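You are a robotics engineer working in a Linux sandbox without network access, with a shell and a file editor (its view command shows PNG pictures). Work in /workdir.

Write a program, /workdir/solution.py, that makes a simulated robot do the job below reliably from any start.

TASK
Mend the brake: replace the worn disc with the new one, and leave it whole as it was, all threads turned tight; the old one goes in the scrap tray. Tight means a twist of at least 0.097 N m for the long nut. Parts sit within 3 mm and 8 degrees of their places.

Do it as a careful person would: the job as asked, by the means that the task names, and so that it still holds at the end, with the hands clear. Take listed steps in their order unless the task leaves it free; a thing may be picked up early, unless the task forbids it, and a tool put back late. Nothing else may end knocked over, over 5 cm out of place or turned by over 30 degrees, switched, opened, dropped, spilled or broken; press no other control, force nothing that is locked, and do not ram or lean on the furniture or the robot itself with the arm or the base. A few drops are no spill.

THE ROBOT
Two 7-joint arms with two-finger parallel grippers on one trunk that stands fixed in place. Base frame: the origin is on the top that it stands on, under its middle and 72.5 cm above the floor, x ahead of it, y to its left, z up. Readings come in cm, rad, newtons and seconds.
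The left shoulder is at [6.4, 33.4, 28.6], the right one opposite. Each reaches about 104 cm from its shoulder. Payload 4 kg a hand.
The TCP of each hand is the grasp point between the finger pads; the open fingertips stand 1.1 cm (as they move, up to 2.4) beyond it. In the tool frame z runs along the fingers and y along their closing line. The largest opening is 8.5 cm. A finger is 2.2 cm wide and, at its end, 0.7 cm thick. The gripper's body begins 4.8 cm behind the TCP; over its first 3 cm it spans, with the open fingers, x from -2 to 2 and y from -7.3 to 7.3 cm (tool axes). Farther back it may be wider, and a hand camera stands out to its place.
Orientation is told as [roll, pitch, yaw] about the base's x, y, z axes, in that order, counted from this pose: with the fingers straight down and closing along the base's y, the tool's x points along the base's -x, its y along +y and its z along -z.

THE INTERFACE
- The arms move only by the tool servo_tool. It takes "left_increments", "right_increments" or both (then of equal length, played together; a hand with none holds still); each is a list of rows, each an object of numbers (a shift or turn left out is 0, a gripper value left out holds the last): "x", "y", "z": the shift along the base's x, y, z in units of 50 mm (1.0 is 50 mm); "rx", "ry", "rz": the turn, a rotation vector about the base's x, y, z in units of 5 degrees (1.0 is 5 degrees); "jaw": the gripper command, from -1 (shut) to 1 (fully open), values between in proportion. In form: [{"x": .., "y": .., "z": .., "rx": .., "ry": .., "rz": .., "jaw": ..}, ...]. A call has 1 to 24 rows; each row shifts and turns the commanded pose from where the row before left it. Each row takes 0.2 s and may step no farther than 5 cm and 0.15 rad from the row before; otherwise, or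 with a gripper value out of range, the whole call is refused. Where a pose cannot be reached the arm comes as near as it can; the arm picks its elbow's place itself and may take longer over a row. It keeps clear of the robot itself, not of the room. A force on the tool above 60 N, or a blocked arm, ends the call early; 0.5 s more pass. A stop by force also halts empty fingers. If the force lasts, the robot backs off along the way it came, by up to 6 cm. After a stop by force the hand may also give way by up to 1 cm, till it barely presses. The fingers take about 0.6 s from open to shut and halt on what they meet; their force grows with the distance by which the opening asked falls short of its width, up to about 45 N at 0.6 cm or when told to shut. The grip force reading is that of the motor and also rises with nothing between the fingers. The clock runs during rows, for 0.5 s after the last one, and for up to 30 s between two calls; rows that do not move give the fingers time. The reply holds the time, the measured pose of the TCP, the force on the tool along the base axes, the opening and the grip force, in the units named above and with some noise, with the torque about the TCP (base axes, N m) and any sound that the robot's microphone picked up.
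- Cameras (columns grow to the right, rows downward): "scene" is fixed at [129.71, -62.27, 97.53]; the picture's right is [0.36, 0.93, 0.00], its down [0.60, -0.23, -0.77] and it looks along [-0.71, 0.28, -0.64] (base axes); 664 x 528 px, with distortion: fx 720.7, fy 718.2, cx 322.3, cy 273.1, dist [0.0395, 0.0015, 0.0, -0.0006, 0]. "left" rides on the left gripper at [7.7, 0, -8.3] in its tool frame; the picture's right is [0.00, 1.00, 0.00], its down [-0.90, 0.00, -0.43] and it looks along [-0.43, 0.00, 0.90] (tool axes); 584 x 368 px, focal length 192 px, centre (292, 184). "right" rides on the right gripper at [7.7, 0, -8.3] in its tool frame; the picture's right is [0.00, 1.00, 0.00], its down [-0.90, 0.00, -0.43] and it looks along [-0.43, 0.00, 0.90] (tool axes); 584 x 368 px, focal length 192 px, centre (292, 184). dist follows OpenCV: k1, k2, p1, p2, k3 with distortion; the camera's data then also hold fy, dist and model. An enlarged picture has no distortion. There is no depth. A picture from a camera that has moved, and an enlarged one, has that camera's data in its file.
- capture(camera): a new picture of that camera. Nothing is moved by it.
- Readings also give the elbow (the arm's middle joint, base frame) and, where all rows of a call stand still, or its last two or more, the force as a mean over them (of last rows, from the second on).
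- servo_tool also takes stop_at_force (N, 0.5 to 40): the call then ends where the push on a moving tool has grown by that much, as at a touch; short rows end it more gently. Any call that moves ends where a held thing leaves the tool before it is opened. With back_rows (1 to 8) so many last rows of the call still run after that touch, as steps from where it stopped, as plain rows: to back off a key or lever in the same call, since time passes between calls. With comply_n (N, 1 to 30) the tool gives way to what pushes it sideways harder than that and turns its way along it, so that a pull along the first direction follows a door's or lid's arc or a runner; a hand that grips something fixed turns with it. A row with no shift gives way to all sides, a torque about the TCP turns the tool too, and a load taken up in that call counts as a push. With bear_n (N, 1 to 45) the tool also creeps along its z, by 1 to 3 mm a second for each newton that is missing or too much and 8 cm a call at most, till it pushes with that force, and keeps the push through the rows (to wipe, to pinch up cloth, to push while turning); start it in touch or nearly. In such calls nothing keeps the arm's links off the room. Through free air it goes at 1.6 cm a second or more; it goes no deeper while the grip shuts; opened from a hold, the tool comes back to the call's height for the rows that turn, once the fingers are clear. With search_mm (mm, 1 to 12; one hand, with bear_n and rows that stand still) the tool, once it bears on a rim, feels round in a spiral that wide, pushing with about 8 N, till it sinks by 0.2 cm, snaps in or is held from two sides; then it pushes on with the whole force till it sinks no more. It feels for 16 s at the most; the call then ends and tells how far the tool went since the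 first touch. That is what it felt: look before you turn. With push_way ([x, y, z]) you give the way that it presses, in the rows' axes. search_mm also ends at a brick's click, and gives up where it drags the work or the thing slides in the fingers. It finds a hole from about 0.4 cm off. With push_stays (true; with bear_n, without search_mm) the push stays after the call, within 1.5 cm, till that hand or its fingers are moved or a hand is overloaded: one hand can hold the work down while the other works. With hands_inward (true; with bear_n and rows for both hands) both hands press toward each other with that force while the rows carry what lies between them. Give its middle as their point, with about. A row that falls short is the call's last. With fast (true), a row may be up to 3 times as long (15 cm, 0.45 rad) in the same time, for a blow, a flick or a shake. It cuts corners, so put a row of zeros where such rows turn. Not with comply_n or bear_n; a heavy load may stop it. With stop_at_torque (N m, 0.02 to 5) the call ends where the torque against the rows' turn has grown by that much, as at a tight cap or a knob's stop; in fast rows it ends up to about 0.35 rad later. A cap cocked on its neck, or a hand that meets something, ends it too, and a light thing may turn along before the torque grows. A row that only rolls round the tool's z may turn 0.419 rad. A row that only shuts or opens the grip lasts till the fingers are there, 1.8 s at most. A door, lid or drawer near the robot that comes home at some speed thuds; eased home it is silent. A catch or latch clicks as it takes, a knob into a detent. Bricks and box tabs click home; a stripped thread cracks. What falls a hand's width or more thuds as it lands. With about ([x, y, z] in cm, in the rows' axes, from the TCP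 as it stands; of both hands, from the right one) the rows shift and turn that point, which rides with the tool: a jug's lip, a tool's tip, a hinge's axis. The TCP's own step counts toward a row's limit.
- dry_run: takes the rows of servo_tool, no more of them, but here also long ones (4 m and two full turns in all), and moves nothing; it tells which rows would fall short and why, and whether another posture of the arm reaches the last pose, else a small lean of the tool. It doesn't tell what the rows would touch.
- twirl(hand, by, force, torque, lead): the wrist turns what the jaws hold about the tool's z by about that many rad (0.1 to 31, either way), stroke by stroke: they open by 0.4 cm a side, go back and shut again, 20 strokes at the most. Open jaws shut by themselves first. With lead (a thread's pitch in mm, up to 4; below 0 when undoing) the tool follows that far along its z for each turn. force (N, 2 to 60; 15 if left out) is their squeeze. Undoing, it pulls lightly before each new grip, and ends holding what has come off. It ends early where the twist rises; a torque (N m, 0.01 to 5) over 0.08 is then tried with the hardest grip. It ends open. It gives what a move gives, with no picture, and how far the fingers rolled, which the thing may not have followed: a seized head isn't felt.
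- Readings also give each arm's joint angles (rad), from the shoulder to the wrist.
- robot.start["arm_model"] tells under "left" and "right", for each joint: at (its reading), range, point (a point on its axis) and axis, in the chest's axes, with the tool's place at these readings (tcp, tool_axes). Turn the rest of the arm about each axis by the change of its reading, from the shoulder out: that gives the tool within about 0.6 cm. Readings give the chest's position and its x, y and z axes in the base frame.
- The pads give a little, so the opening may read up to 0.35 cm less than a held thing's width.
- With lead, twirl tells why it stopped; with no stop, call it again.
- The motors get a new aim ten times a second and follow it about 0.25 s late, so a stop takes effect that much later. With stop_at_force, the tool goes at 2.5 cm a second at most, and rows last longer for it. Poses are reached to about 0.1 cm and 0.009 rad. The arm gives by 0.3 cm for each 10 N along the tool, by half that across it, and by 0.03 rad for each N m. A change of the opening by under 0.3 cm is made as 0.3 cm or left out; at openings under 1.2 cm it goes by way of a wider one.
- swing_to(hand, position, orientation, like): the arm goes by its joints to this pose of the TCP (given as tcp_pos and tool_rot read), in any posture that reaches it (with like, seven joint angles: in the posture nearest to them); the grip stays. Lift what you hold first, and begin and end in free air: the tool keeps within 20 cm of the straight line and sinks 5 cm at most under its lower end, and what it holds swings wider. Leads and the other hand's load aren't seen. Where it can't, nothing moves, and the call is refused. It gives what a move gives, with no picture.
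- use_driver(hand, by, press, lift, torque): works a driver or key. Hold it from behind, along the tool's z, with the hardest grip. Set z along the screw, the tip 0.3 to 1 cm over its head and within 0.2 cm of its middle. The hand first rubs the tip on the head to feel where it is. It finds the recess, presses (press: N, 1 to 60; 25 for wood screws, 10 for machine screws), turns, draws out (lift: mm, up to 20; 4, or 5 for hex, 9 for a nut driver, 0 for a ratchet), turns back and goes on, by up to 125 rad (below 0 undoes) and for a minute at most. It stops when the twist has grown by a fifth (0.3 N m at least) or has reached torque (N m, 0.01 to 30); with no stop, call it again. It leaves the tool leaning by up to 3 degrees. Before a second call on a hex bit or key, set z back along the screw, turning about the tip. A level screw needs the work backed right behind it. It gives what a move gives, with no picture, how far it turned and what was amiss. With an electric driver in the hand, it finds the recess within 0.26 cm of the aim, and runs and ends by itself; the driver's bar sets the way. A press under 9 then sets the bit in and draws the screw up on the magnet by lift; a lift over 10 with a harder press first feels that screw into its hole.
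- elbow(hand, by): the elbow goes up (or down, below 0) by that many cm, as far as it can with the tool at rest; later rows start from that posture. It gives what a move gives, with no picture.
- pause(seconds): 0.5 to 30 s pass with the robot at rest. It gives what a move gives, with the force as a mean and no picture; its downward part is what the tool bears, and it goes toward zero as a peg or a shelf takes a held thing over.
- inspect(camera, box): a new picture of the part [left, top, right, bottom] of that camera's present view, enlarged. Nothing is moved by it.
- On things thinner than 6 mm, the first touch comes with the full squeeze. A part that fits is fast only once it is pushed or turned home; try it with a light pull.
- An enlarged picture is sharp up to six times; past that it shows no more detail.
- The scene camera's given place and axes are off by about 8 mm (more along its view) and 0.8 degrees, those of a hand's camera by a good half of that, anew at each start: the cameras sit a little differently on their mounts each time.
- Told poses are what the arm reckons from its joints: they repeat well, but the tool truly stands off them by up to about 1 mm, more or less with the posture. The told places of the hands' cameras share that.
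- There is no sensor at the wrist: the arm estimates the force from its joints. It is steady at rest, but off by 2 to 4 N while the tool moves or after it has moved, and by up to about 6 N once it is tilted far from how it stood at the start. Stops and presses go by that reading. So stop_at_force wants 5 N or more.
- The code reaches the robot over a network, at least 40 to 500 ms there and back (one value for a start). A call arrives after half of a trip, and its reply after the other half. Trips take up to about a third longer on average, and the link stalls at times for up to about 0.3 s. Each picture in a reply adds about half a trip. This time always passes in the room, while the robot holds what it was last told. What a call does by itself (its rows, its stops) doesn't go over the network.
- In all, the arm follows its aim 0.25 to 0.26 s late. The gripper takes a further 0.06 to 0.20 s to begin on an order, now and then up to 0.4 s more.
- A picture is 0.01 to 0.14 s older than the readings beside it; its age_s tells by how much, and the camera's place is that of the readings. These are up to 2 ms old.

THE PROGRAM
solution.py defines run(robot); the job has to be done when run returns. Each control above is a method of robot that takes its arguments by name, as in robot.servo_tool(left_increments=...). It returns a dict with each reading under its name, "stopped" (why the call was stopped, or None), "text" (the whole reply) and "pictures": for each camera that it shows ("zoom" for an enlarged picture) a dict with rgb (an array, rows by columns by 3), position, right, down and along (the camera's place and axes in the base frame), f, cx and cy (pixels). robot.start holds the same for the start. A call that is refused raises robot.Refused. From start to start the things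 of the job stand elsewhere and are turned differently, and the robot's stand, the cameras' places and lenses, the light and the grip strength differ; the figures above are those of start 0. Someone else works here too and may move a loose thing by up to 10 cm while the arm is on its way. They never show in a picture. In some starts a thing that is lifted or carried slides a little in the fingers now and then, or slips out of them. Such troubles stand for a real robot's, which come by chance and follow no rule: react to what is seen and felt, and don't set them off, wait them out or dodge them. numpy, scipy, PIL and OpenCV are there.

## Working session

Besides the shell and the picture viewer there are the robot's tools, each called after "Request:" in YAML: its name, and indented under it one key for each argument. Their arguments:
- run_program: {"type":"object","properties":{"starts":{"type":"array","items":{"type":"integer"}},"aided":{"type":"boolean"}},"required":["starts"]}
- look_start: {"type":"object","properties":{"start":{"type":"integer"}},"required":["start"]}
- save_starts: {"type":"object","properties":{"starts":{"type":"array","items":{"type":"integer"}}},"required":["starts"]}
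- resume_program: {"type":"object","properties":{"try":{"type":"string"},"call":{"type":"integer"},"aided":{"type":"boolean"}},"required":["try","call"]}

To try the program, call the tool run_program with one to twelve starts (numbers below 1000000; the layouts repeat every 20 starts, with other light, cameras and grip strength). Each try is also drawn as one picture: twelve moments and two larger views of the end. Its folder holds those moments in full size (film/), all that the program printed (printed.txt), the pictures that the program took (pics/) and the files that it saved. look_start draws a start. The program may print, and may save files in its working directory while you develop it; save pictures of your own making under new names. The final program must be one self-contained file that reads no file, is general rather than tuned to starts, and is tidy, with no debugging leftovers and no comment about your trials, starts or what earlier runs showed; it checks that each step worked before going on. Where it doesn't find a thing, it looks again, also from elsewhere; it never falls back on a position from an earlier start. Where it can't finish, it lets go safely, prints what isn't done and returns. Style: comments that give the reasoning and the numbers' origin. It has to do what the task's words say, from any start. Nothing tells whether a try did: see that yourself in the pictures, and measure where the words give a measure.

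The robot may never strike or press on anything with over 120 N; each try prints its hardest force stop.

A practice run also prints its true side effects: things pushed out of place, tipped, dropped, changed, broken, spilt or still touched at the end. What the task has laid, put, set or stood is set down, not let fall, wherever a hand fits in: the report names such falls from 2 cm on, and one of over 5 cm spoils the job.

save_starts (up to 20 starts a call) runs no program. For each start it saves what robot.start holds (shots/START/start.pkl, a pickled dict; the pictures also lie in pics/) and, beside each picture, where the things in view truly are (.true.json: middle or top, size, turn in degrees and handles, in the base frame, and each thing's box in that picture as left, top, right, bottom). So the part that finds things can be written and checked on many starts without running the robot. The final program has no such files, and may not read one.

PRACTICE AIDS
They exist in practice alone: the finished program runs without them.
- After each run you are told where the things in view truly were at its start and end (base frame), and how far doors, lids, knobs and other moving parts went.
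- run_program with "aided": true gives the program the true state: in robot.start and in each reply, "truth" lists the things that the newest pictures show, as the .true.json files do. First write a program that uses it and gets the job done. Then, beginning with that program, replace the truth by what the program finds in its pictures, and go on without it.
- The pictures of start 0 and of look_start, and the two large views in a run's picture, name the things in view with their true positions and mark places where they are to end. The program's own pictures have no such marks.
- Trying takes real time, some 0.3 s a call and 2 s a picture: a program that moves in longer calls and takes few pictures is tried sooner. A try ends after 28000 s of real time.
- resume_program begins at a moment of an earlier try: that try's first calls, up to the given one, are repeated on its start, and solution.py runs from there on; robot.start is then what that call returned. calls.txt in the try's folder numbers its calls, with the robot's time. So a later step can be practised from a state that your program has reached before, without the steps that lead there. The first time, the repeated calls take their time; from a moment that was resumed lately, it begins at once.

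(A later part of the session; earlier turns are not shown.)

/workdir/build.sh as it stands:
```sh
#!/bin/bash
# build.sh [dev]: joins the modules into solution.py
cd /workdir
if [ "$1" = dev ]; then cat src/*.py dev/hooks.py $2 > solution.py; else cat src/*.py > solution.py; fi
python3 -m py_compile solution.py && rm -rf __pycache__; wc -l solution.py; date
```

```bash
cd /workdir && sed -n 1,330p src/f_job.py
```

```text
# ---------------------------------------------------------------- finding things

class Finder:
    """Knows the things of the job, and finds them with the working arm's camera."""

    def __init__(self, robot):
        self.robot = robot
        self.arms = [Arm(robot, side) for side in ("left", "right")]
        self.arm = self.bench = None
        self.hood = Part("hood", HOOD_LIES, "green")
        self.nuts = [Part(f"long nut {k}", NUT_LIES, "yellow") for k in (1, 2, 3)]
        self.magnet = Part("magnet", MAGNET_LIES)
        self.worn = Part("worn disc", DISC_LIES)
        self.new = Part("new disc", DISC_LIES, "yellow")
        self.tray = Thing("scrap tray", TRAY, "red")
        self.parts = [self.hood, *self.nuts, self.magnet, self.worn, self.new]
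        self.things = self.parts + [self.tray]

    def travel(self, goal, opening=None):
        """Bring the hand to a pose by a way that clears all that is known."""
        arm = self.arm
        for attempt in range(2):
            why = arm.trace(self.bench.route(arm, goal, 2.5), opening)
            if not why and apart(goal, arm.pose)[0] < 1.0:
                return arm.go(goal) if apart(goal, arm.pose)[0] > 0.2 else None
            arm.aim = arm.pose
        if flat(place_of(goal - arm.pose)) < 5:
            self.bench.refused.append(goal)
        raise Trouble(f"the hand can't get there: {why}")

    def look(self, thing, point=None, half=None):
        """A view of a thing, with everything that may hide it as screens."""
        arm = self.arm
        view = arm.look(point, half)
        view.screens = [(PLATE, self.bench.plate)] + [
            (other.shape, arm.pose @ arm.grasp if other is arm.holding else other.pose)
            for other in self.parts if other is not thing and other.pose is not None]
        return view

    # The motor

    def survey(self):
        """Find the motor in the first pictures, or else in new ones from other bearings."""
        pictures = self.robot.start["pictures"].values()
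        for bearing in (-0.5, 0.5, 0.0, None):
            for place in hood_candidates([View(picture) for picture in pictures])[:3]:
                with suppress(Trouble):
                    if self.visit(place):
                        return
            if bearing is None:
                raise Impasse("the motor is not to be seen")
            for arm in self.arms:
                arm.stand_by(bearing)
            pictures = [self.robot.capture(camera=name)["pictures"][name]
                        for name in ("scene", "left", "right")]

    def visit(self, place):
        """Look for the hood at a place; if it is there, calibrate on it and map the bench."""
        # 42 cm out lies the middle of the ring in which a hand can work upright.
        arm, spare = sorted(self.arms, key=lambda arm: abs(flat(place - arm.shoulder) - 42))
        self.arm, yaw = arm, arm.easy_yaw(place)
        # The spare arm keeps its bearing, where the air is known to be free, or turns to
        # nearly straight ahead if that is farther from the motor.
        spare.stand_by(max(spare.bearing(place_of(spare.pose)), -0.175 * np.sign(spare.shoulder[1]),
                           key=lambda bearing: abs(wrap(bearing - spare.bearing(place)))))
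        arm.rise(HIGH)
        if not arm.swing(pose(place + UP * HIGH, yaw)):
            arm.go(pose(place + UP * HIGH, yaw))
        views, sightings, overviews = [], [], []

        def sight_hood(half, span):
            # Uncalibrated, the hood may seem a centimetre too high or too low.
            view = arm.look(place + UP * 15, half)
            where, score = locate(view, HOOD, pose(place + UP * HOOD_SEAT), span,
                                  sigma=UPRIGHT, count=1, heights=np.arange(-1.6, 1.7, 0.4))
            if score > SEEN:
                views.append(view)
                sightings.append(where)
            return score > SEEN

        if not sight_hood(14, 6):
            return False
        place = place_of(sightings[0]) * [1, 1, 0]
        arm.go(pose(place + UP * HIGH, yaw - 1.3))
        overviews.append(arm.look())
        for turn, z, back in ((-1.3, 25, 0), (0, 28, 6), (1.3, 24, 0)):
            arm.go(pose(place + UP * z + heading(yaw + turn) * back, yaw + turn))
            sight_hood(9, 2.5)
        arm.rise(HIGH)
        overviews.append(arm.look())
        mount, hood, score = calibrate(views, sightings)
        if len(views) < 3 or score < SEEN:
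            return False
        arm.mount = mount
        for view in views + overviews:
            view.remount(mount)
        self.hood.mount(hood)
        plate, _ = locate(views[0], PLATE, at_height(hood, 0), 0.3)
        self.map_bench(plate, overviews)
        return True

    def map_bench(self, plate, overviews):
        """Find the new disc and the tray, with more views from beside the motor if need be."""
        arm, bearing = self.arm, self.arm.bearing(place_of(plate))
        for aside, turn in ((0.5, -1.3), (0.5, 1.3), (-0.5, 1.3), (-0.5, -1.3), (None, None)):
            self.new.pose, self.tray.pose = spot(self.new, overviews), spot(self.tray, overviews)
            if aside is None or not (self.new.pose is None or self.tray.pose is None):
                break
            point = arm.shoulder * [1, 1, 0] + heading(bearing + aside) * 48
            with suppress(Trouble):
                arm.go(pose(point + UP * HIGH, arm.easy_yaw(point) + turn))
            overviews.append(arm.look())
        self.bench = Bench(plate, overviews, self.things, [arm.shoulder for arm in self.arms])

    def uncover(self, part, shape, z):
        """Find the part that has come to light on the motor's axis; gives the view of it."""
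        arm, axis = self.arm, self.bench.motor
        for turn in (0.0, 1.0, -1.0):
            self.travel(pose(axis + UP * 21.5, arm.easy_yaw(axis) + turn), MAX_OPENING)
            view = arm.look(axis + UP * (z + 2), 6)
            where, score = locate(view, shape, pose(axis + UP * z), 0.3)
            if score > SEEN:
                part.mount(where)
                return view
        raise Trouble(f"the {part.name} is not to be seen on the motor")

    def find_clamp(self):
        view = self.uncover(self.magnet, CLAMPED_MAGNET, MAGNET_SEAT)
        self.bench.studs = list(carried(self.magnet.pose, STUDS))
        for nut, stud in zip(self.nuts, self.bench.studs):
            nut.mount(locate(view, NUT, at_height(pose(stud), NUT_SEAT), 0.15)[0])

    # Loose things

    def sight(self, thing, span=1.0):
        """Look closely at a thing where it should be; if it is there, its pose is updated."""
        shape, lying = thing.outline, abs(thing.pose[2, 2]) < 0.5
        view = self.look(thing, shape.middle(thing.pose), shape.radius + span + 0.8)
        where, score = locate(view, shape, thing.pose, span, 0.0 if lying else np.pi)
        if score < SURE and shape.radius > 1 and not thing.mounted:
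            # It may lean on something; a freer fit has to agree clearly better to count.
            leaning, better = fit([view], shape, where, ANYHOW, 0.3)
            if better > score + 0.15:
                where, score = leaning, better
        if score > SEEN:
            thing.pose = where
        return score > SEEN

    def viewpoints(self, point):
        """Free hand poses that look down on a point, then on the bench round the motor."""
        arm, bench = self.arm, self.bench
        ring = [bench.motor + heading(arm.bearing(bench.motor) + k * QUARTER) * 20 for k in (1, -1, 0, 2)]
        for place, turn in ([(point, turn) for turn in (0.0, 1.3, -1.3)]
                            + [(place, turn) for turn in (1.3, -1.3) for place in ring]):
            reach = np.clip(flat(place - arm.shoulder), 30, 58)
            place = arm.shoulder * [1, 1, 0] + heading(arm.bearing(place)) * reach
            hands = np.array([pose(place + UP * z, arm.easy_yaw(place) + turn) for z in (28, HIGH)])
            free = bench.room(hands, hand_spheres(MAX_OPENING), bench.solids() + bench.stand) > MARGIN
            if free.any():
                yield hands[free.argmax()]

    def hunt(self, thing):
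        """Find a thing that isn't where it was: from above that place, then from elsewhere."""
        if thing.pose is not None:
            thing.lose()
        last = self.bench.motor if thing.lost_at is None else thing.lost_at
        for hand in self.viewpoints(last):
            self.travel(hand, None if self.arm.holding else MAX_OPENING)
            view = self.look(thing)
            if thing is self.tray:
                thing.pose = spot(thing, [view])
            else:
                for point in self.clues(thing, view, last):
                    if self.identify(thing, point):
                        break
            if thing.pose is not None:
                return
        raise Impasse(f"the {thing.name} is not to be seen")

    def clues(self, part, view, last):
        """Points at which a wide view may show a part, the nearest to its last place first."""
        points = colour_spots(view, part) if part.colour else []
        if part.shape.radius > 1:
            for lie in (part.lies[0], part.lies[-1]):
                rest = shifted(part.shape.resting(lie.lean), last * [1, 1, 0])
                points += map(part.shape.middle, search(view, lie.shape, rest, 24, np.pi, count=2))
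            points.append(self.bench.motor + UP * 14)
        kept = []
        for point in points:
            if all(flat(point - other) > 0.5 * part.shape.radius for other in kept):
                kept.append(point)
        return sorted(kept, key=lambda point: flat(point - last))[:7]

    def identify(self, part, point):
        """Look for a part along the line of sight to a point. Tells if it is there."""
        bench, shape = self.bench, part.shape
        span = 1.5 + 0.4 * shape.radius
        view = self.look(part, point, shape.radius + span + 1)
        # On the motor it may lie on the terminal box, the end shield or the magnet.
        floors = [0.0] + [z for z in (7.7, DISC_SEAT, MAGNET_SEAT + 2.45)
                          if flat(on_sightline(view, point, z + shape.height / 2) - bench.motor) < 9]
        where, score = likeliest(locate_resting(view, part, point, span, z) for z in floors)
        if score < SURE:
            where, score = likeliest([(where, score)]
                                     + [locate_askew(view, part, point, span, z) for z in floors])
        middle = shape.middle(where)
        if score < SEEN or any(
                other is not part and other.pose is not None
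                and np.linalg.norm(middle - other.shape.middle(other.pose)) < min(shape.height, 1.2)
                for other in self.parts):
            return False
        part.pose = where
        if not part.on_bench or bench.gap(middle, bench.solids(skip=part)) < shape.radius + 1:
            self.take_bearings(part, view)
        if part.pose is not None and part.seat is not None:
            part.mounted = (flat(place_of(part.pose - part.seat)) < 0.4 and lean_of(part.pose) < 0.1
                            and part.pose[2, 3] < STUD_TOP)
        return part.pose is not None

    def take_bearings(self, part, first):
        """Fix a part's height and lean with a second view, since one tells them poorly.
        If no second view shows it, it is given up as a mistake."""
        shape, seen, back = part.outline, part.pose, self.arm.aim
        part.pose = None
        for hand in islice(self.viewpoints(shape.middle(seen)), 3):
            if np.linalg.norm(place_of(hand @ CAMERA) - first.eye) < 7:
                continue
            self.travel(hand)
            views = [first, self.look(part, shape.middle(seen), shape.radius + 3)]
            again, _ = locate(views[1], shape, seen, 2.0, 0.0, count=2)
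            middle = triangulate(views, [shape.middle(seen), shape.middle(again)])
            where, score = fit(views, shape, shifted(seen, middle - shape.middle(seen)), ANYHOW)
            if score > SEEN:
                part.pose = where
                return
        self.travel(back)


# ---------------------------------------------------------------- handling them

# Spreads in the hand's frame: between flat pads a part can slide and pitch, and roll a little.
IN_HAND = (0.5, 0.03, 0.5, 0.005, 0.2, 0.02)
SLID = (0.5, 0.1, 0.5, 0.1, 0.2, 0.02)
SAGGED = (0, 0, 0.5, 0, 0, 0)


class Handler(Finder):
    """Takes parts and sets them down."""

    def pick(self, part, goals):
        """Grip a part so that it can be brought to one of the goals. Tells if there is such a hold."""
        arm = self.arm
        for attempt in range(6):
            hold = self.bench.best_hold(arm, part, goals)
            if hold is None:
                return False
            arm.lie, planned = part.lie, part.pose @ hold
            self.travel(planned @ pose(UP * HOVER), arm.lie.wide)
            if not self.sight(part, 0.3 if part.mounted else 1.2):
                part.lose()
                raise Trouble(f"the {part.name} is not where it was")
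            hand = part.pose @ hold
            distance, angle = apart(planned, hand)
            if distance > 0.6 or angle > 0.2:
                continue
            arm.go(hand @ pose(UP * 3.0), exact=True)
            arm.lower(hand, step=0.5)
            if apart(hand, arm.pose)[0] < 0.25 and abs(arm.jaw(0) - arm.lie.width) < 0.25:
                arm.holding, arm.grasp = part, np.linalg.inv(arm.pose) @ part.pose
                arm.grasp[1, 3] = np.linalg.inv(hold)[1, 3]         # the fingers centre it
                if part.mounted and not part.handled:
                    # They also draw the hand over it, which shows its seat as the arm reckons.
                    part.seat = arm.pose @ arm.grasp
                part.handled = True
                return True
            self.let_go()
            if attempt % 2:
                self.bench.refused.append(hand)
        raise Trouble(f"the {part.name} could not be gripped")

    def check_grasp(self):
        """See how the held part lies in the fingers, and note it if it has slid."""
        arm, shape = self.arm, self.arm.lie.shape
        expected, pads = arm.pose @ arm.grasp, arm.pose @ pose(UP * -1.7)
        view = arm.look(carried(expected, shape.points.mean(0)), shape.radius + 1)
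        where, score = fit([view], shape, expected, IN_HAND, anchor=pads)
        if score < SURE:
            pitched = [pads @ pose((0, 0, 0), 0, pitch) @ np.linalg.inv(pads) @ expected
                       for pitch in np.radians(np.arange(-60, 61, 6))]
            where, score = likeliest([(where, score)] + [
                fit([view], shape, start, SLID, min(0.3, 0.2 * shape.radius), anchor=pads)
                for guess in pitched for start in search(view, shape, guess, 1.2, axes=pads[:3, [0, 2]].T)])
        if score < SEEN:
            return
        # One view tells a small shift along the line of sight poorly. So the plainest
        # account that fits is taken: no slide at all, a slide straight down, or any slide.
        sagged, _ = fit([view], shape, shifted(expected, UP * (where - expected)[2, 3]), SAGGED)
        distance, angle = apart(sagged, where)
        if distance > 0.3 or angle > (0.09 if shape.radius < 1 else 0.06):
            arm.grasp = np.linalg.inv(arm.pose) @ where
        elif min(apart(expected, sagged)[0], apart(expected, where)[0]) > 0.2:
            arm.grasp = np.linalg.inv(arm.pose) @ sagged

    def lift(self):
        """Draw the held part straight up: off the motor's studs, or just clear of the bench."""
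        arm, part = self.arm, self.arm.holding
        z = (arm.pose @ arm.grasp)[2, 3]
        arm.rise(arm.aim[2, 3] + max(STUD_TOP + 1.2 - z if z > 9 else 0.0, 1.5), step=0.6)
        part.mounted = False
        self.check_grasp()

    def let_go(self):
        """Open the fingers and back off along them."""
        arm = self.arm
        if arm.holding:
            arm.release()
        arm.jaw(arm.lie.wide)
        arm.aim = arm.pose
        arm.go(arm.aim @ pose(UP * HOVER), step=1.5)

    def bring(self, target, above):
        """Carry the held part to some way above a pose, and see how it lies in the fingers.
        It stays clear of the things around until then, since it may have slid."""
        hand = shifted(target, UP * above) @ np.linalg.inv(self.arm.grasp)
        self.travel(at_height(hand, self.bench.safe_heights(self.arm, hand[None])[0]))
        self.check_grasp()

    def set_down(self, target):
        """Stand the held part at a pose and let go of it. Tells if it came to rest there."""
        arm = self.arm
```

```bash
cd /workdir && sed -n 331,620p src/f_job.py; cat dev/hooks.py
```

```text
        self.bring(target, 3.0)
        hand = target @ np.linalg.inv(arm.grasp)
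        above = at_height(hand, max(arm.z - 0.5, hand[2, 3] + 3.0))
        arm.go(above)
        if arm.lower(shifted(hand, UP * -0.9), step=0.4) and abs(arm.z - hand[2, 3]) < 0.55:
            arm.release().pose = target
            self.let_go()
            return True
        arm.rise(above[2, 3], step=1.0)
        return False

    def park(self):
        """Set the held part down on the bare bench: nearer to upright if the hold allows."""
        arm, part, tried = self.arm, self.arm.holding, []
        for attempt in range(4):
            targets = (self.bench.best_goal(arm, self.bench.places(arm, part, lean, tried))
                       for lean in arm.lie.aims)
            target = next((target for target in targets if target is not None), None)
            if target is None:
                break
            if self.set_down(target):
                return self.sight(part) or self.hunt(part)
            tried.append(place_of(target))
        raise Impasse(f"there is no free place on the bench for the {part.name}")

    def shift(self, part):
        """Move a part to a good place on the bench, righting it by one step if that can be done."""
        if not any(self.pick(part, self.bench.places(self.arm, part, lean))
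                   for lean in part.lie.aims):
            raise Impasse(f"the {part.name} lies where the hand can't take it")
        self.lift()
        self.park()

    def take(self, part, goals):
        """Pick up a part with a hold that serves at a goal; if there is none as it lies,
        right it and move it to an easier place first."""
        if part.pose is None:
            self.hunt(part)
        for attempt in range(5):
            if self.pick(part, goals):
                return self.lift()
            self.shift(part)
        raise Impasse(f"the {part.name} can't be brought to its place")

    def withdraw(self):
        """Bring the hand high over the motor, and the arm back into its easy posture."""
        arm, motor = self.arm, self.bench.motor
        goal = pose(motor + UP * HIGH, arm.easy_yaw(motor))
        try:
            self.travel(goal)
        except Trouble:
            arm.rise(HIGH)
        if arm.z > TALL + 5 and abs(arm.postures(goal)[0] - arm.read("joint angles")).max() > 1.0:
            arm.swing(goal)

    def free_hand(self):
        """Let go of a part that is in its place; lay down any other."""
        part = self.arm.holding
        if part and part.mounted:
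            self.let_go()
        elif part:
            self.lift()
            self.park()


# ---------------------------------------------------------------- the job

THREAD_PITCH = 1.25     # mm
THREAD_TURN = 37.5      # rad from where a nut's thread takes to where it is tight
TORQUE = 0.2            # N m; twice the 0.097 asked for


class Job(Handler):
    def steps(self):
        """Each step goes by the present state of things, so it can be begun again."""
        return ([("find the motor", self.survey)]
                + [(f"take off the {part.name}", partial(self.take_off, part))
                   for part in (self.hood, *self.nuts, self.magnet)]
                + [("put the worn disc in the scrap tray", self.scrap)]
                + [(f"fit the {part.name}", partial(self.put_on, part))
                   for part in (self.new, self.magnet, *self.nuts, self.hood)])

    def persist(self, step, attempts=8):
        """Do a step; after any trouble, put things in order and begin it again."""
        for attempt in range(1, attempts + 1):
            try:
                if attempt > 1:
                    self.recover()
                return step()
            except Trouble as trouble:
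                if isinstance(trouble, Impasse) or attempt == attempts:
                    raise
                print(f"Trying again: {trouble}.")

    def recover(self):
        """Empty the hand, find what is lost, and clear away what lies on other things."""
        if self.bench is None:
            return
        self.free_hand()
        self.withdraw()
        for part in self.parts:
            if part.pose is None and part.lost_at is not None:
                self.hunt(part)
            if not (part.pose is None or part.mounted or part.on_bench
                    or part is self.worn and self.scrapped()):
                self.shift(part)

    def finish(self):
        """Leave with the hand empty and clear of the work."""
        arm = self.arm
        if self.bench is None:
            return
        with suppress(Trouble):
            self.free_hand()
        with suppress(Trouble):
            # With no proper place for it, a part is lowered onto whatever is below.
            if arm.holding and arm.lower(at_height(arm.aim, 2.0), step=0.5):
                self.let_go()
        with suppress(Trouble):
            self.withdraw()

    # Taking apart

    def take_off(self, part):
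        if part.seat is None:
            self.find_clamp()
        if not part.mounted:
            return
        # A nut is first turned where it is.
        goals = (Goals(part.pose, lean=part.seat_lean) if part.shape is NUT
                 else self.bench.places(self.arm, part, 0.0))
        if not self.pick(part, goals):
            raise Impasse(f"the {part.name} is out of reach")
        if part.shape is NUT:
            self.unscrew(part)
        self.lift()
        self.park()

    def twirl(self, nut, **arguments):
        """One call's worth of strokes. Gives why it stopped and how far the fingers rolled."""
        arm = self.arm
        arm.holding = None              # the fingers open between strokes
        reply = arm.call("twirl", hand=arm.side, **arguments)
        arm.aim = arm.pose
        nut.pose = arm.pose @ arm.grasp
        if abs(arm.read("opening") - arm.lie.width) < 0.3:
            arm.holding = nut
        rolled = re.search(r"fingers rolled: *(-?[\d.]+)", reply["text"])
        return reply["stopped"] or "", abs(float(rolled.group(1))) if rolled else 0.0

    def unscrew(self, nut):
        # The thread is six turns long, and a call makes two or three.
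        for attempt in range(6):
            why, _ = self.twirl(nut, by=-31, lead=-THREAD_PITCH)
            if "come off" in why and self.arm.holding:
                return
            if "come off" in why or "left the tool" in why:
                break
        self.let_go()
        raise Trouble(f"the {nut.name} did not come off into the fingers")

    def scrapped(self):
        """Whether the worn disc lies flat on the tray's floor."""
        if self.worn.pose is None or self.tray.pose is None:
            return False
        x, y, z = carried(np.linalg.inv(self.tray.pose), DISC.middle(self.worn.pose))
        return abs(x) < TRAY_HALVES[0] - 3 and abs(y) < TRAY_HALVES[1] - 3 and z < 2.3

    def tray_places(self):
        """Goals on the tray's floor, 1.7 cm or more from its walls. Either side may be up."""
        poses = np.array([pose((x, y, TRAY_FLOOR), yaw) @ DISC.resting(lean)
                          for x, y in ((0, 0), (2.2, 0), (-2.2, 0), (0, 1.2), (0, -1.2))
                          for yaw in ALL_ROUND for lean in (0.0, np.pi)])
        return Goals(self.tray.pose @ poses, -0.1 * np.linalg.norm(poses[:, :2, 3], axis=1), free=True)

    def scrap(self):
        arm, worn, tray = self.arm, self.worn, self.tray
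        if worn.seat is None:
            self.uncover(worn, DISC, DISC_SEAT)
        if tray.pose is None:
            self.hunt(tray)
        if not self.scrapped():
            self.take(worn, self.tray_places())
        while arm.holding:
            target, before = self.bench.best_goal(arm, self.tray_places()), tray.pose
            if target is None:
                raise Trouble("the tray is out of reach with this hold")
            self.bring(target, 8.0)
            if not self.sight(tray, 2.0):
                self.hunt(tray)
            if apart(before, tray.pose)[0] < 1.0:
                if not self.set_down(tray.pose @ np.linalg.inv(before) @ target):
                    raise Trouble("the worn disc doesn't reach the tray's floor")
                if not self.sight(worn):
                    self.hunt(worn)
        if not self.scrapped():
            raise Trouble("the worn disc is not in the tray")
        self.new.seat = worn.seat

    # Putting together

    def put_on(self, part):
        arm = self.arm
        self.take_off(part)             # an earlier attempt may have left it on badly
        # Hexagons go on any of six ways; hood and magnet go back just as they were.
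        ways = 6 if part.shape.period == SIXTH else 1
        seats = Goals([turned(part.seat, k * SIXTH) for k in range(ways)], lean=part.seat_lean)
        self.take(part, seats)
        target = self.bench.best_goal(arm, seats)
        if target is not None:
            self.bring(target, STUD_TOP + 2.6 - target[2, 3])
            target = self.bench.best_goal(arm, seats)
        if target is None:
            raise Trouble(f"the {part.name} has slid too far in the fingers")
        self.seat(part, target)
        part.mounted = True
        if part.shape is NUT:
            self.tighten(part)
        self.let_go()
        part.pose = target
        if not self.sight(part, 0.3):
            part.lose()
            raise Trouble(f"the {part.name} is not in its place")

    def seat(self, part, target):
        """Lower the held part into its place; a nut as far as its thread lets it."""
        arm = self.arm
        # A nut's thread takes 0.75 cm up, and it stands 1.45 cm up on the stud's tip. The
        # other parts stand 2 cm or more too high if they miss.
        rest, slack = (0.75, 0.35) if part.shape is NUT else (0.0, 0.4)
        hand = shifted(target, UP * rest) @ np.linalg.inv(arm.grasp)

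        def home():
            return arm.z - hand[2, 3] < slack

        def press(rows, **options):
            arm.play(rows, push_way=[0, 0, -1], **options)
            arm.aim = arm.pose

        arm.go(at_height(target, STUD_TOP + 0.8) @ np.linalg.inv(arm.grasp), exact=True)
        arm.lower(shifted(hand, UP * -0.5), step=0.3)
        if not home():
            press([{}, {}], bear_n=10, search_mm=4)
        if not home() and part is not self.hood:
            # A hexagon or three holes may also miss by their turn: rock it by 8 degrees.
            press([{"rz": 0.4}] * 4 + [{"rz": -0.4}] * 8 + [{"rz": 0.4}] * 4, bear_n=8)
        if part is self.hood:
            # Its snap fit takes up to 30 N, and is heard.
            for attempt in range(3):
                press([{}] * 12, bear_n=35)
                if "snap" in arm.reply["text"]:
                    break
            else:
                raise Trouble("the hood does not snap on")
        if not home():
            raise Trouble(f"the {part.name} does not go home")

    def tighten(self, nut):
        """Turn a nut down until the twist reaches TORQUE. An early stop means a cocked nut."""
        total = 0.0
        while total < 1.6 * THREAD_TURN:
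            why, rolled = self.twirl(nut, by=31, lead=THREAD_PITCH, torque=TORQUE)
            total += max(rolled, 1.0)
            if "torque asked" in why and total > 0.8 * THREAD_TURN:
                return
            if why:
                break
        self.let_go()
        raise Trouble(f"the {nut.name} does not turn tight")


def run(robot):
    job = Job(robot)
    steps = job.steps()
    for index, (_, step) in enumerate(steps):
        try:
            job.persist(step)
        except Trouble as trouble:
            print(f"Stopped: {trouble}. Not done: " + "; ".join(name for name, _ in steps[index:]))
            break
    job.finish()


# ======== development hooks
import pickle as _pk, time as _time, sys as _sys
np.set_printoptions(precision=3, suppress=True, linewidth=200)
LOG = []
_logf = open('log.txt', 'w')
def say(*a):
    print(*a, file=_logf, flush=True)
_truth = {}
def _note_truth(reply):
    """Tell how the things in view moved."""
    out = []
    for t in reply.get('truth') or []:
        if 'centre' in t and t['name'] != 'leaflet':
            out.append((t['name'].split()[-1] if t['name'] != 'new disc' else 'new', tuple(t['centre']), t['yaw'], t['tilt']))
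    new = [o for o in out if o not in _truth]
    for o in out: _truth[o] = 1
    return new
_look = Arm.look
def _logged_look(self, point=None, half=None):
    v = _look(self, point, half)
    p = dict(v.picture); p['rgb'] = cv2.imencode('.png', v.rgb)[1].tobytes()
    LOG.append(dict(picture=p, mount=self.mount.copy(), hand=v.hand, opening=v.opening, side=self.side,
                    holding=self.holding and self.holding.name, grasp=None if self.grasp is None else self.grasp.copy(),
                    truth=_last.get('truth'), where=_sys._getframe(1).f_code.co_name, time=self.reply['time'], point=point))
    say('   look', len(LOG) - 1, LOG[-1]['where'], _note_truth(_last) or '')
    return v
Arm.look = _logged_look
_last = {}
_count = [0]
class _Spy:
    def __init__(self, robot): self._r = robot
    def __getattr__(self, name):
        f = getattr(self._r, name)
        if name in ('start', 'Refused') or not callable(f): return f
        def call(**kw):
            _count[0] += 1
            try: r = f(**kw)
            except Exception as e:
                say('  REFUSED', name, str(e)[:300]); raise
            _last.clear(); _last.update(r)
            if name not in ('capture', 'inspect', 'dry_run'):
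                side = kw.get('hand') or ('left' if 'left_increments' in kw else 'right')
                if name == 'pause': side = _JOB[0].arm.side if _JOB else 'right'
                g = lambda k: r[f'{side}_{k}']
                rows = kw.get(f'{side}_increments', [])
                opts = {k: v for k, v in kw.items() if 'increments' not in k and k not in ('hand', 'position', 'orientation', 'like')}
                extra = [l[:150] for l in r['text'].split('\n') if not l.startswith(('left_', 'right_', 'chest', 'time', 'stopped')) and 'joints allow' not in l and l != r['stopped']]
                fr = _sys._getframe(1); names = []
                while fr and len(names) < 6:
                    if fr.f_code.co_name not in ('call', 'play', 'trace', '<lambda>', 'run', '<module>', 'wrapped') and fr.f_code.co_filename.endswith('solution.py'): names.append(fr.f_code.co_name)
                    fr = fr.f_back
                say(f"  #{_count[0]} {r['time']:.0f}s {'<'.join(names[:3])} n{len(rows)} {opts or ''} p{g('tcp_pos')} r{g('tool_rot')} F{g('ft_force')} o{g('opening')} q{np.round(g('joint angles'), 1).tolist()}".replace(', ', ','), (r['stopped'] or '')[:120], extra or '')
            return r
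        return call
def _fmt(x):
    if isinstance(x, Thing): return x.name
    if isinstance(x, np.ndarray) and x.shape == (4, 4):
        return f"{np.round(place_of(x), 2).tolist()}@{np.degrees(Rotation.from_matrix(x[:3, :3]).as_euler('xyz'))[::-1].round(1).tolist()}".replace(', ', ',')
    if isinstance(x, (tuple, list)): return '(' + ','.join(_fmt(y) for y in x[:4]) + ')'
    if isinstance(x, (float, np.floating)): return f'{x:.2f}'
    if isinstance(x, (bool, np.bool_, str, int)) or x is None: return str(x)
    return '.'
def _watch(cls, name, after=None):
    f = getattr(cls, name)
    def wrapped(self, *a, **k):
        t = _time.process_time()
        try: r = f(self, *a, **k)
        except Trouble as e:
            say(' TROUBLE in', name, e); raise
        say(f' {name}({",".join(_fmt(x) for x in a[:2] if isinstance(x, (Thing, str)))}) -> {_fmt(r)}', after(self, *a) if after else '')
        return r
    setattr(cls, name, wrapped)
_locate = locate
def locate(view, shape, guess, *a, **k):
    r = _locate(view, shape, guess, *a, **k)
    if _sys._getframe(1).f_code.co_name not in ('spot', 'attempt'): say('     locate', _fmt(r))
    return r
def _tell(name):
    f = globals()[name]
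    def g(*a, **k):
        r = f(*a, **k); say('     ' + name, _fmt(r)); return r
    globals()[name] = g
for _n in ('locate_resting', 'locate_askew', 'spot'): _tell(_n)
_JOB = []
_init = Job.__init__
def _job_init(self, robot):
    _init(self, robot); _JOB.append(self)
Job.__init__ = _job_init
for _n in ('visit', 'pick', 'set_down', 'take_off', 'scrap', 'put_on', 'shift', 'recover', 'park', 'withdraw'): _watch(Job, _n)
_watch(Job, 'hunt', lambda s, p: _fmt(p.pose))
_watch(Job, 'identify', lambda s, p, pt: f'{pt.round(1)} {_fmt(p.pose)} mounted {getattr(p, "mounted", 0)}')
_watch(Job, 'take_bearings', lambda s, p, v: _fmt(p.pose))
_cg = Job.check_grasp
def _check(self):
    before = self.arm.grasp.copy(); log = []
    global fit
    real = fit
    def spy(*a, **k):
        r = real(*a, **k); log.append(r); return r
    fit = spy
    try: _cg(self)
    finally: fit = real
    best = max(log[:-1] or log, key=lambda r: r[1])
    say(' check_grasp', self.arm.holding.name, f'{log[0][1]:.2f}/{best[1]:.2f}', 'fit', _fmt(np.linalg.inv(self.arm.pose) @ best[0]), 'was', _fmt(before),
        'CHANGED ' + _fmt(self.arm.grasp) if apart(before, self.arm.grasp)[0] > 1e-6 else '')
Job.check_grasp = _check
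for _n in ('best_hold', 'best_goal'): _watch(Bench, _n)

# state dumps for resuming: plain data only
def _dump(job, tag):
    if job.bench is None: return
    arm, b = job.arm, job.bench
    state = dict(call=_count[0], side=arm.side, mount=arm.mount, grasp=arm.grasp, aim=arm.aim,
                 holding=arm.holding and arm.holding.name, step=_step[0],
                 lie=next(((p.name, p.lies.index(arm.lie)) for p in job.parts if arm.lie in p.lies), None),
                 things={t.name: {k: v for k, v in vars(t).items() if k in ('pose', 'seat', 'mounted', 'lost_at', 'handled')} for t in job.things},
                 bench={k: (v.astype(np.float16) if k.startswith('to_') else v) for k, v in vars(b).items() if k not in ('things', 'points')},
                 start={k: v for k, v in job.robot.start.items() if k in ('arm_model', 'chest position')},
                 size=arm.picture_size, focal=arm.focal)
    _pk.dump(state, open(f'state_{_count[0]}.pkl', 'wb')); say('STATE', tag, _count[0])
_step = [0]
_rec = Job.recover
def _recover(self):
    _dump(self, 'recover'); return _rec(self)
Job.recover = _recover
_persist = Job.persist
def _logged_persist(self, step, **k):
    say('STEP', _step[0], self.steps()[_step[0]][0])
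    if _step[0] in (6, 7, 9, 12): _dump(self, 'step')
    r = _persist(self, step, **k); _step[0] += 1; return r
Job.persist = _logged_persist
def _restore(robot, path):
    s = _pk.load(open(path, 'rb'))
    class R:
        def __getattr__(self, n): return getattr(robot, n)
    r = R(); r.start = dict(robot.pause(seconds=0.5)); _count[0] = s['call'] + 1
    r.start.update(s['start']); pic = dict(rgb=np.zeros(s['size'][::-1] + (3,), np.uint8), f=s['focal'])
    r.start['pictures'] = dict(left=pic, right=pic)
    job = Job(r); arm = job.arm = job.arms[s['side'] == 'right']
    arm.mount, arm.grasp, arm.aim = s['mount'], s['grasp'], s['aim']
    named = {t.name: t for t in job.things}
    for n, v in s['things'].items(): vars(named[n]).update(v)
    arm.holding = named.get(s['holding']); arm.lie = s['lie'] and named[s['lie'][0]].lies[s['lie'][1]]
    b = job.bench = Bench.__new__(Bench); vars(b).update(s['bench']); b.things = job.things
    b.to_unknown, b.to_edge = b.to_unknown.astype(float), b.to_edge.astype(float)
    xs, ys = np.meshgrid(*[np.arange(-MAP_HALF, MAP_HALF, CELL)] * 2, indexing="ij")
    b.points = b.motor + np.dstack([xs, ys, 0 * xs]); _step[0] = s['step']
    return job

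# practice only: let a carried part fall now and then
CHAOS = dict(p=0.0, most=0, only=None)
_rng = np.random.default_rng()
_travel = Job.travel
def _chaos_travel(self, goal, opening=None):
    arm = self.arm
    names = [f.function for f in __import__('inspect').stack()[:8]]
    if (arm.holding and CHAOS['most'] > 0 and 'bring' in names and _rng.random() < CHAOS['p']
            and (not CHAOS['only'] or any(w in arm.holding.name for w in CHAOS['only']))):
        poses = self.bench.route(arm, goal, 2.5)
        if len(poses) > 6:
            CHAOS['most'] -= 1
            poses = poses[:_rng.integers(2, len(poses)) + 1]
            rows = [step_row(a, b) for a, b in zip([arm.aim] + poses, poses)]
            rows[-2].update(jaw_row(arm.lie.width + 1.2))
            say('CHAOS', arm.holding.name, _fmt(poses[-1] @ arm.grasp))
            arm.aim = poses[-1]; arm.play(rows + [jaw_row(0)] + [{}] * 4)
    return _travel(self, goal, opening)
Job.travel = _chaos_travel
_run = run
def _finally():
    _pk.dump(LOG, open('log.pkl', 'wb')); say('cpu', _time.process_time())
def run(robot):
    try: _run(_Spy(robot))
    finally: _finally()
```

```bash
cd /workdir && ./build.sh && ls runs | tail -30 && for s in 40 41 43 44 45 47 50 52 54 55 56 57; do echo "== $s"; grep -E "^(STEP|CHAOS| TROUBLE| hunt| shift)" runs/021_start$s/log.txt | cut -c1-130 | grep -v STEP | head -30; done
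```

```text
1828 solution.py
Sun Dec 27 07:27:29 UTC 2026
016_start6
016_start7
016_start9
017_start10
018_start10
019_start10
020_start20
020_start22
020_start26
020_start27
020_start28
020_start29
020_start31
020_start33
020_start35
020_start37
020_start38
020_start39
021_start40
021_start41
021_start43
021_start44
021_start45
021_start47
021_start50
021_start52
021_start54
021_start55
021_start56
021_start57
== 40
CHAOS long nut 2 [49.74,-13.29,4.64]@[30.1,0.0,0.0]
 TROUBLE in set_down the long nut 2 slipped out of the fingers
 TROUBLE in park the long nut 2 slipped out of the fingers
 TROUBLE in take_off the long nut 2 slipped out of the fingers
 hunt(long nut 2) -> None [49.23,-13.66,0.0]@[26.1,0.0,0.0]
 TROUBLE in park there is no free place on the bench for the long nut 3
 TROUBLE in take_off there is no free place on the bench for the long nut 3
 TROUBLE in park there is no free place on the bench for the long nut 3
== 41
 TROUBLE in set_down the long nut 2 slipped out of the fingers
 TROUBLE in park the long nut 2 slipped out of the fingers
 TROUBLE in take_off the long nut 2 slipped out of the fingers
 hunt(long nut 2) -> None [68.5,-15.71,0.0]@[17.1,0.0,0.0]
CHAOS long nut 1 [62.66,-16.89,16.69]@[-0.4,0.0,0.1]
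 TROUBLE in put_on the long nut 1 slipped out of the fingers
 hunt(long nut 1) -> None [62.35,-16.68,8.25]@[-3.0,0.1,0.9]
 TROUBLE in shift the long nut 1 lies where the hand can't take it
 TROUBLE in recover the long nut 1 lies where the hand can't take it
== 43
CHAOS long nut 1 [36.01,-6.63,20.72]@[82.4,0.1,-0.0]
 TROUBLE in set_down the long nut 1 slipped out of the fingers
 TROUBLE in park the long nut 1 slipped out of the fingers
 TROUBLE in take_off the long nut 1 slipped out of the fingers
 hunt(long nut 1) -> None [36.21,-6.71,0.0]@[20.2,0.0,0.0]
CHAOS long nut 3 [42.03,-16.21,18.3]@[156.7,0.9,0.0]
 TROUBLE in set_down the long nut 3 slipped out of the fingers
 TROUBLE in park the long nut 3 slipped out of the fingers
 TROUBLE in take_off the long nut 3 slipped out of the fingers
 hunt(long nut 3) -> None [32.03,-2.37,0.63]@[4.8,0.0,90.0]
CHAOS new disc [36.17,-20.69,17.86]@[1.4,0.0,0.0]
 TROUBLE in put_on the new disc slipped out of the fingers
 hunt(new disc) -> None [33.6,-21.22,0.36]@[-117.3,3.6,6.2]
 shift(new disc) -> None 
 TROUBLE in pick the long nut 2 is not where it was
 TROUBLE in put_on the long nut 2 is not where it was
 hunt(long nut 2) -> None [30.17,-7.31,0.0]@[-9.6,0.0,0.0]
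 shift(long nut 3) -> None 
 shift(long nut 3) -> None 
 shift(long nut 3) -> None 
 shift(long nut 3) -> None 
 shift(long nut 3) -> None 
 TROUBLE in put_on the long nut 3 can't be brought to its place
== 44
CHAOS hood [45.62,-17.51,19.13]@[0.5,-0.2,-0.0]
 TROUBLE in set_down the hood slipped out of the fingers
 TROUBLE in park the hood slipped out of the fingers
 TROUBLE in take_off the hood slipped out of the fingers
 hunt(hood) -> None [44.9,-17.88,9.8]@[56.7,0.0,0.4]
CHAOS long nut 3 [50.26,-13.29,16.89]@[139.8,0.1,0.0]
 TROUBLE in set_down the long nut 3 slipped out of the fingers
 TROUBLE in park the long nut 3 slipped out of the fingers
 TROUBLE in take_off the long nut 3 slipped out of the fingers
 hunt(long nut 3) -> None [50.2,-9.18,0.5]@[159.7,-0.8,90.0]
CHAOS magnet [27.94,-13.96,7.28]@[15.3,0.0,0.0]
 TROUBLE in set_down the magnet slipped out of the fingers
 TROUBLE in park the magnet slipped out of the fingers
 TROUBLE in take_off the magnet slipped out of the fingers
 hunt(magnet) -> None [26.23,-15.01,0.0]@[18.5,0.0,0.0]
CHAOS magnet [36.13,-15.24,18.17]@[8.6,0.1,-0.0]
 TROUBLE in put_on the magnet slipped out of the fingers
 hunt(magnet) -> None [30.48,-14.3,3.76]@[38.8,0.3,-179.5]
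 TROUBLE in pick the magnet is not where it was
 TROUBLE in shift the magnet is not where it was
 TROUBLE in put_on the magnet is not where it was
 hunt(magnet) -> None [30.48,-14.33,3.77]@[38.8,0.3,-179.4]
 TROUBLE in pick the magnet is not where it was
 TROUBLE in shift the magnet is not where it was
 TROUBLE in put_on the magnet is not where it was
 hunt(magnet) -> None [30.48,-14.33,3.8]@[38.9,0.6,-179.1]
 TROUBLE in set_down the magnet slipped out of the fingers
 TROUBLE in park the magnet slipped out of the fingers
 TROUBLE in shift the magnet slipped out of the fingers
 TROUBLE in put_on the magnet slipped out of the fingers
== 45
CHAOS hood [34.11,-4.06,14.38]@[37.6,-0.0,0.1]
 TROUBLE in set_down the hood slipped out of the fingers
 TROUBLE in park the hood slipped out of the fingers
 TROUBLE in take_off the hood slipped out of the fingers
 hunt(hood) -> None [35.41,4.02,0.0]@[0.0,0.0,0.0]
CHAOS worn disc [68.5,-16.5,14.68]@[-11.1,0.0,-0.1]
 TROUBLE in scrap the worn disc slipped out of the fingers
 TROUBLE in hunt the worn disc is not to be seen
 TROUBLE in recover the worn disc is not to be seen
== 47
 TROUBLE in take_off the hood slipped out of the fingers
 hunt(hood) -> None [35.1,-18.14,9.88]@[-75.8,-0.1,0.1]
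 TROUBLE in set_down the right hand stopped 0.1 cm short: None
 TROUBLE in park the right hand stopped 0.1 cm short: None
 TROUBLE in take_off the right hand stopped 0.1 cm short: None
 TROUBLE in set_down the hand can't get there: out of reach
 TROUBLE in park the hand can't get there: out of reach
 TROUBLE in recover the hand can't get there: out of reach
CHAOS long nut 3 [44.56,-20.69,14.99]@[165.1,0.6,-0.2]
 TROUBLE in set_down the long nut 3 slipped out of the fingers
 TROUBLE in park the long nut 3 slipped out of the fingers
 TROUBLE in take_off the long nut 3 slipped out of the fingers
 hunt(long nut 3) -> None [48.24,-18.74,0.63]@[-112.7,0.0,90.0]
CHAOS new disc [33.68,-29.64,13.68]@[26.3,0.2,-0.2]
 TROUBLE in put_on the new disc slipped out of the fingers
 hunt(new disc) -> None [32.03,-31.01,-0.01]@[27.9,-0.1,0.2]
CHAOS new disc [32.02,-31.01,8.26]@[27.8,-0.0,-0.0]
 TROUBLE in put_on the new disc slipped out of the fingers
 hunt(new disc) -> None [32.03,-31.0,-0.14]@[27.6,-0.3,0.1]
CHAOS magnet [66.79,5.6,15.69]@[-1.2,-0.1,-0.3]
 TROUBLE in put_on the magnet slipped out of the fingers
 hunt(magnet) -> None [68.26,3.25,0.0]@[-5.9,0.0,0.0]
 TROUBLE in pick the long nut 1 is not where it was
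 TROUBLE in put_on the long nut 1 is not where it was
 hunt(long nut 1) -> None [47.21,-29.11,0.0]@[-2.4,0.0,0.0]
CHAOS long nut 1 [45.27,-25.05,12.61]@[0.5,-0.0,0.1]
 TROUBLE in put_on the long nut 1 slipped out of the fingers
 hunt(long nut 1) -> None [46.65,-27.51,0.0]@[-1.7,0.0,0.0]
 TROUBLE in shift the long nut 3 lies where the hand can't take it
 TROUBLE in put_on the long nut 3 lies where the hand can't take it
== 50
CHAOS long nut 3 [60.13,-5.1,5.62]@[68.7,0.0,0.0]
 TROUBLE in set_down the long nut 3 slipped out of the fingers
 TROUBLE in park the long nut 3 slipped out of the fingers
 TROUBLE in take_off the long nut 3 slipped out of the fingers
 hunt(long nut 3) -> None [60.15,-5.86,0.0]@[11.6,0.0,0.0]
CHAOS magnet [65.07,-0.8,9.54]@[13.7,-0.0,0.0]
 TROUBLE in set_down the magnet slipped out of the fingers
 TROUBLE in park the magnet slipped out of the fingers
 TROUBLE in take_off the magnet slipped out of the fingers
 hunt(magnet) -> None [66.29,-4.9,-0.1]@[-49.8,-0.5,-0.2]
CHAOS magnet [66.17,-4.89,10.1]@[-49.7,-0.7,-0.3]
 TROUBLE in put_on the magnet slipped out of the fingers
 hunt(magnet) -> None [65.92,-5.95,-0.13]@[-50.6,-0.1,-0.1]
 TROUBLE in pick the long nut 2 is not where it was
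 TROUBLE in put_on the long nut 2 is not where it was
 hunt(long nut 2) -> None [65.65,-11.78,0.63]@[142.6,0.0,90.0]
 shift(long nut 2) -> None 
 TROUBLE in set_down the long nut 2 slipped out of the fingers
 TROUBLE in park the long nut 2 slipped out of the fingers
 TROUBLE in shift the long nut 2 slipped out of the fingers
 TROUBLE in put_on the long nut 2 slipped out of the fingers
 hunt(long nut 2) -> None [43.93,-11.04,0.49]@[88.3,0.1,90.7]
 TROUBLE in shift the long nut 2 lies where the hand can't take it
 TROUBLE in put_on the long nut 2 lies where the hand can't take it
== 52
CHAOS long nut 2 [57.76,-11.12,5.77]@[47.7,0.1,-0.1]
 TROUBLE in set_down the long nut 2 slipped out of the fingers
 TROUBLE in park the long nut 2 slipped out of the fingers
 TROUBLE in take_off the long nut 2 slipped out of the fingers
 hunt(long nut 2) -> None [57.09,-11.57,0.0]@[-4.6,0.0,0.0]
CHAOS long nut 3 [55.96,-11.64,20.4]@[106.8,-0.2,-0.1]
 TROUBLE in set_down the long nut 3 slipped out of the fingers
 TROUBLE in park the long nut 3 slipped out of the fingers
 TROUBLE in take_off the long nut 3 slipped out of the fingers
 hunt(long nut 3) -> None [25.28,-28.61,0.3]@[32.3,4.2,92.2]
CHAOS magnet [63.16,-27.23,9.46]@[-15.1,-0.0,0.0]
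 TROUBLE in set_down the magnet slipped out of the fingers
 TROUBLE in park the magnet slipped out of the fingers
 TROUBLE in take_off the magnet slipped out of the fingers
 hunt(magnet) -> None [63.19,-25.56,0.0]@[-9.1,0.0,0.0]
 TROUBLE in put_on the new disc slipped out of the fingers
 hunt(new disc) -> None [24.58,-27.26,0.03]@[14.9,-0.7,0.3]
 TROUBLE in pick the new disc is not where it was
 TROUBLE in put_on the new disc is not where it was
 hunt(new disc) -> None [25.16,-20.25,0.0]@[10.9,0.0,0.0]
CHAOS new disc [32.24,-18.48,14.91]@[28.4,0.0,-0.0]
 TROUBLE in put_on the new disc slipped out of the fingers
 hunt(new disc) -> None [30.0,-18.7,-0.03]@[-30.9,-0.2,0.4]
CHAOS new disc [40.27,-17.79,17.74]@[-10.2,-0.1,0.3]
 TROUBLE in put_on the new disc slipped out of the fingers
 hunt(new disc) -> None [11.53,-24.23,0.0]@[-19.8,0.0,0.0]
 shift(new disc) -> None 
 TROUBLE in pick the long nut 3 is not where it was
 TROUBLE in shift the long nut 3 is not where it was
 TROUBLE in put_on the long nut 3 is not where it was
== 54
 TROUBLE in set_down the hand can't get there: out of reach
 TROUBLE in park the hand can't get there: out of reach
 TROUBLE in take_off the hand can't get there: out of reach
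 TROUBLE in set_down the hand can't get there: out of reach
 TROUBLE in park the hand can't get there: out of reach
 TROUBLE in recover the hand can't get there: out of reach
CHAOS new disc [40.28,-17.98,18.05]@[-52.8,-0.0,-0.0]
 TROUBLE in put_on the new disc slipped out of the fingers
 hunt(new disc) -> None [28.99,-21.61,1.34]@[14.7,-4.1,21.1]
CHAOS new disc [42.21,-16.75,18.86]@[-32.5,-2.4,14.0]
 TROUBLE in set_down the new disc slipped out of the fingers
 TROUBLE in park the new disc slipped out of the fingers
 TROUBLE in shift the new disc slipped out of the fingers
 TROUBLE in recover the new disc slipped out of the fingers
 hunt(new disc) -> None [34.14,-24.04,1.76]@[-19.7,1.1,178.8]
 shift(new disc) -> None 
 hunt(new disc) -> None [72.24,-9.45,-0.3]@[-5.3,-0.1,0.1]
 shift(new disc) -> None 
CHAOS new disc [56.63,-14.25,14.41]@[-2.7,-0.0,0.0]
 TROUBLE in put_on the new disc slipped out of the fingers
 hunt(new disc) -> None [61.75,-9.76,-0.2]@[9.9,-0.3,0.3]
 TROUBLE in pick the long nut 1 is not where it was
 TROUBLE in put_on the long nut 1 is not where it was
 hunt(long nut 1) -> None [55.6,-10.41,0.0]@[22.6,0.0,0.0]
 TROUBLE in pick the long nut 2 is not where it was
 TROUBLE in put_on the long nut 2 is not where it was
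 hunt(long nut 2) -> None [63.0,-16.43,-0.4]@[-12.3,0.4,1.0]
 TROUBLE in shift the long nut 2 lies where the hand can't take it
 TROUBLE in put_on the long nut 2 lies where the hand can't take it
== 55
CHAOS hood [21.15,-11.11,19.03]@[3.7,0.0,0.1]
 TROUBLE in set_down the hood slipped out of the fingers
 TROUBLE in park the hood slipped out of the fingers
 TROUBLE in take_off the hood slipped out of the fingers
 TROUBLE in hunt the hood is not to be seen
 TROUBLE in recover the hood is not to be seen
== 56
CHAOS long nut 2 [67.12,-10.92,6.65]@[69.5,0.0,-0.0]
 TROUBLE in set_down the long nut 2 slipped out of the fingers
 TROUBLE in park the long nut 2 slipped out of the fingers
 TROUBLE in take_off the long nut 2 slipped out of the fingers
 hunt(long nut 2) -> None [65.71,-8.98,0.63]@[13.3,0.0,90.0]
CHAOS long nut 3 [55.92,-23.21,17.46]@[160.2,0.7,-0.4]
 TROUBLE in set_down the long nut 3 slipped out of the fingers
 TROUBLE in park the long nut 3 slipped out of the fingers
 TROUBLE in take_off the long nut 3 slipped out of the fingers
 hunt(long nut 3) -> None [56.66,-22.92,10.26]@[-17.1,-3.8,0.8]
 TROUBLE in shift the long nut 3 lies where the hand can't take it
 TROUBLE in recover the long nut 3 lies where the hand can't take it
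== 57
CHAOS hood [29.1,-8.44,13.38]@[-22.3,0.2,-0.1]
 TROUBLE in set_down the hood slipped out of the fingers
 TROUBLE in park the hood slipped out of the fingers
 TROUBLE in take_off the hood slipped out of the fingers
 hunt(hood) -> None [30.74,-14.05,1.05]@[56.9,-1.0,9.9]
 shift(hood) -> None 
CHAOS magnet [13.76,-13.16,11.34]@[-75.2,0.0,0.0]
 TROUBLE in set_down the magnet slipped out of the fingers
 TROUBLE in park the magnet slipped out of the fingers
 TROUBLE in take_off the magnet slipped out of the fingers
 hunt(magnet) -> None [13.75,-14.42,0.0]@[39.9,0.0,0.0]
 TROUBLE in scrap the worn disc slipped out of the fingers
 hunt(worn disc) -> None [17.92,5.07,10.44]@[30.1,-0.2,0.5]
CHAOS worn disc [20.23,15.51,18.05]@[40.4,-0.0,0.1]
 TROUBLE in scrap the worn disc slipped out of the fingers
 hunt(worn disc) -> None [24.77,24.45,0.29]@[6.2,1.0,-0.1]
CHAOS hood [27.7,-19.12,5.95]@[-36.6,-0.2,-0.1]
 TROUBLE in put_on the hood slipped out of the fingers
 hunt(hood) -> None [27.52,-20.59,0.0]@[0.0,0.0,0.0]
```

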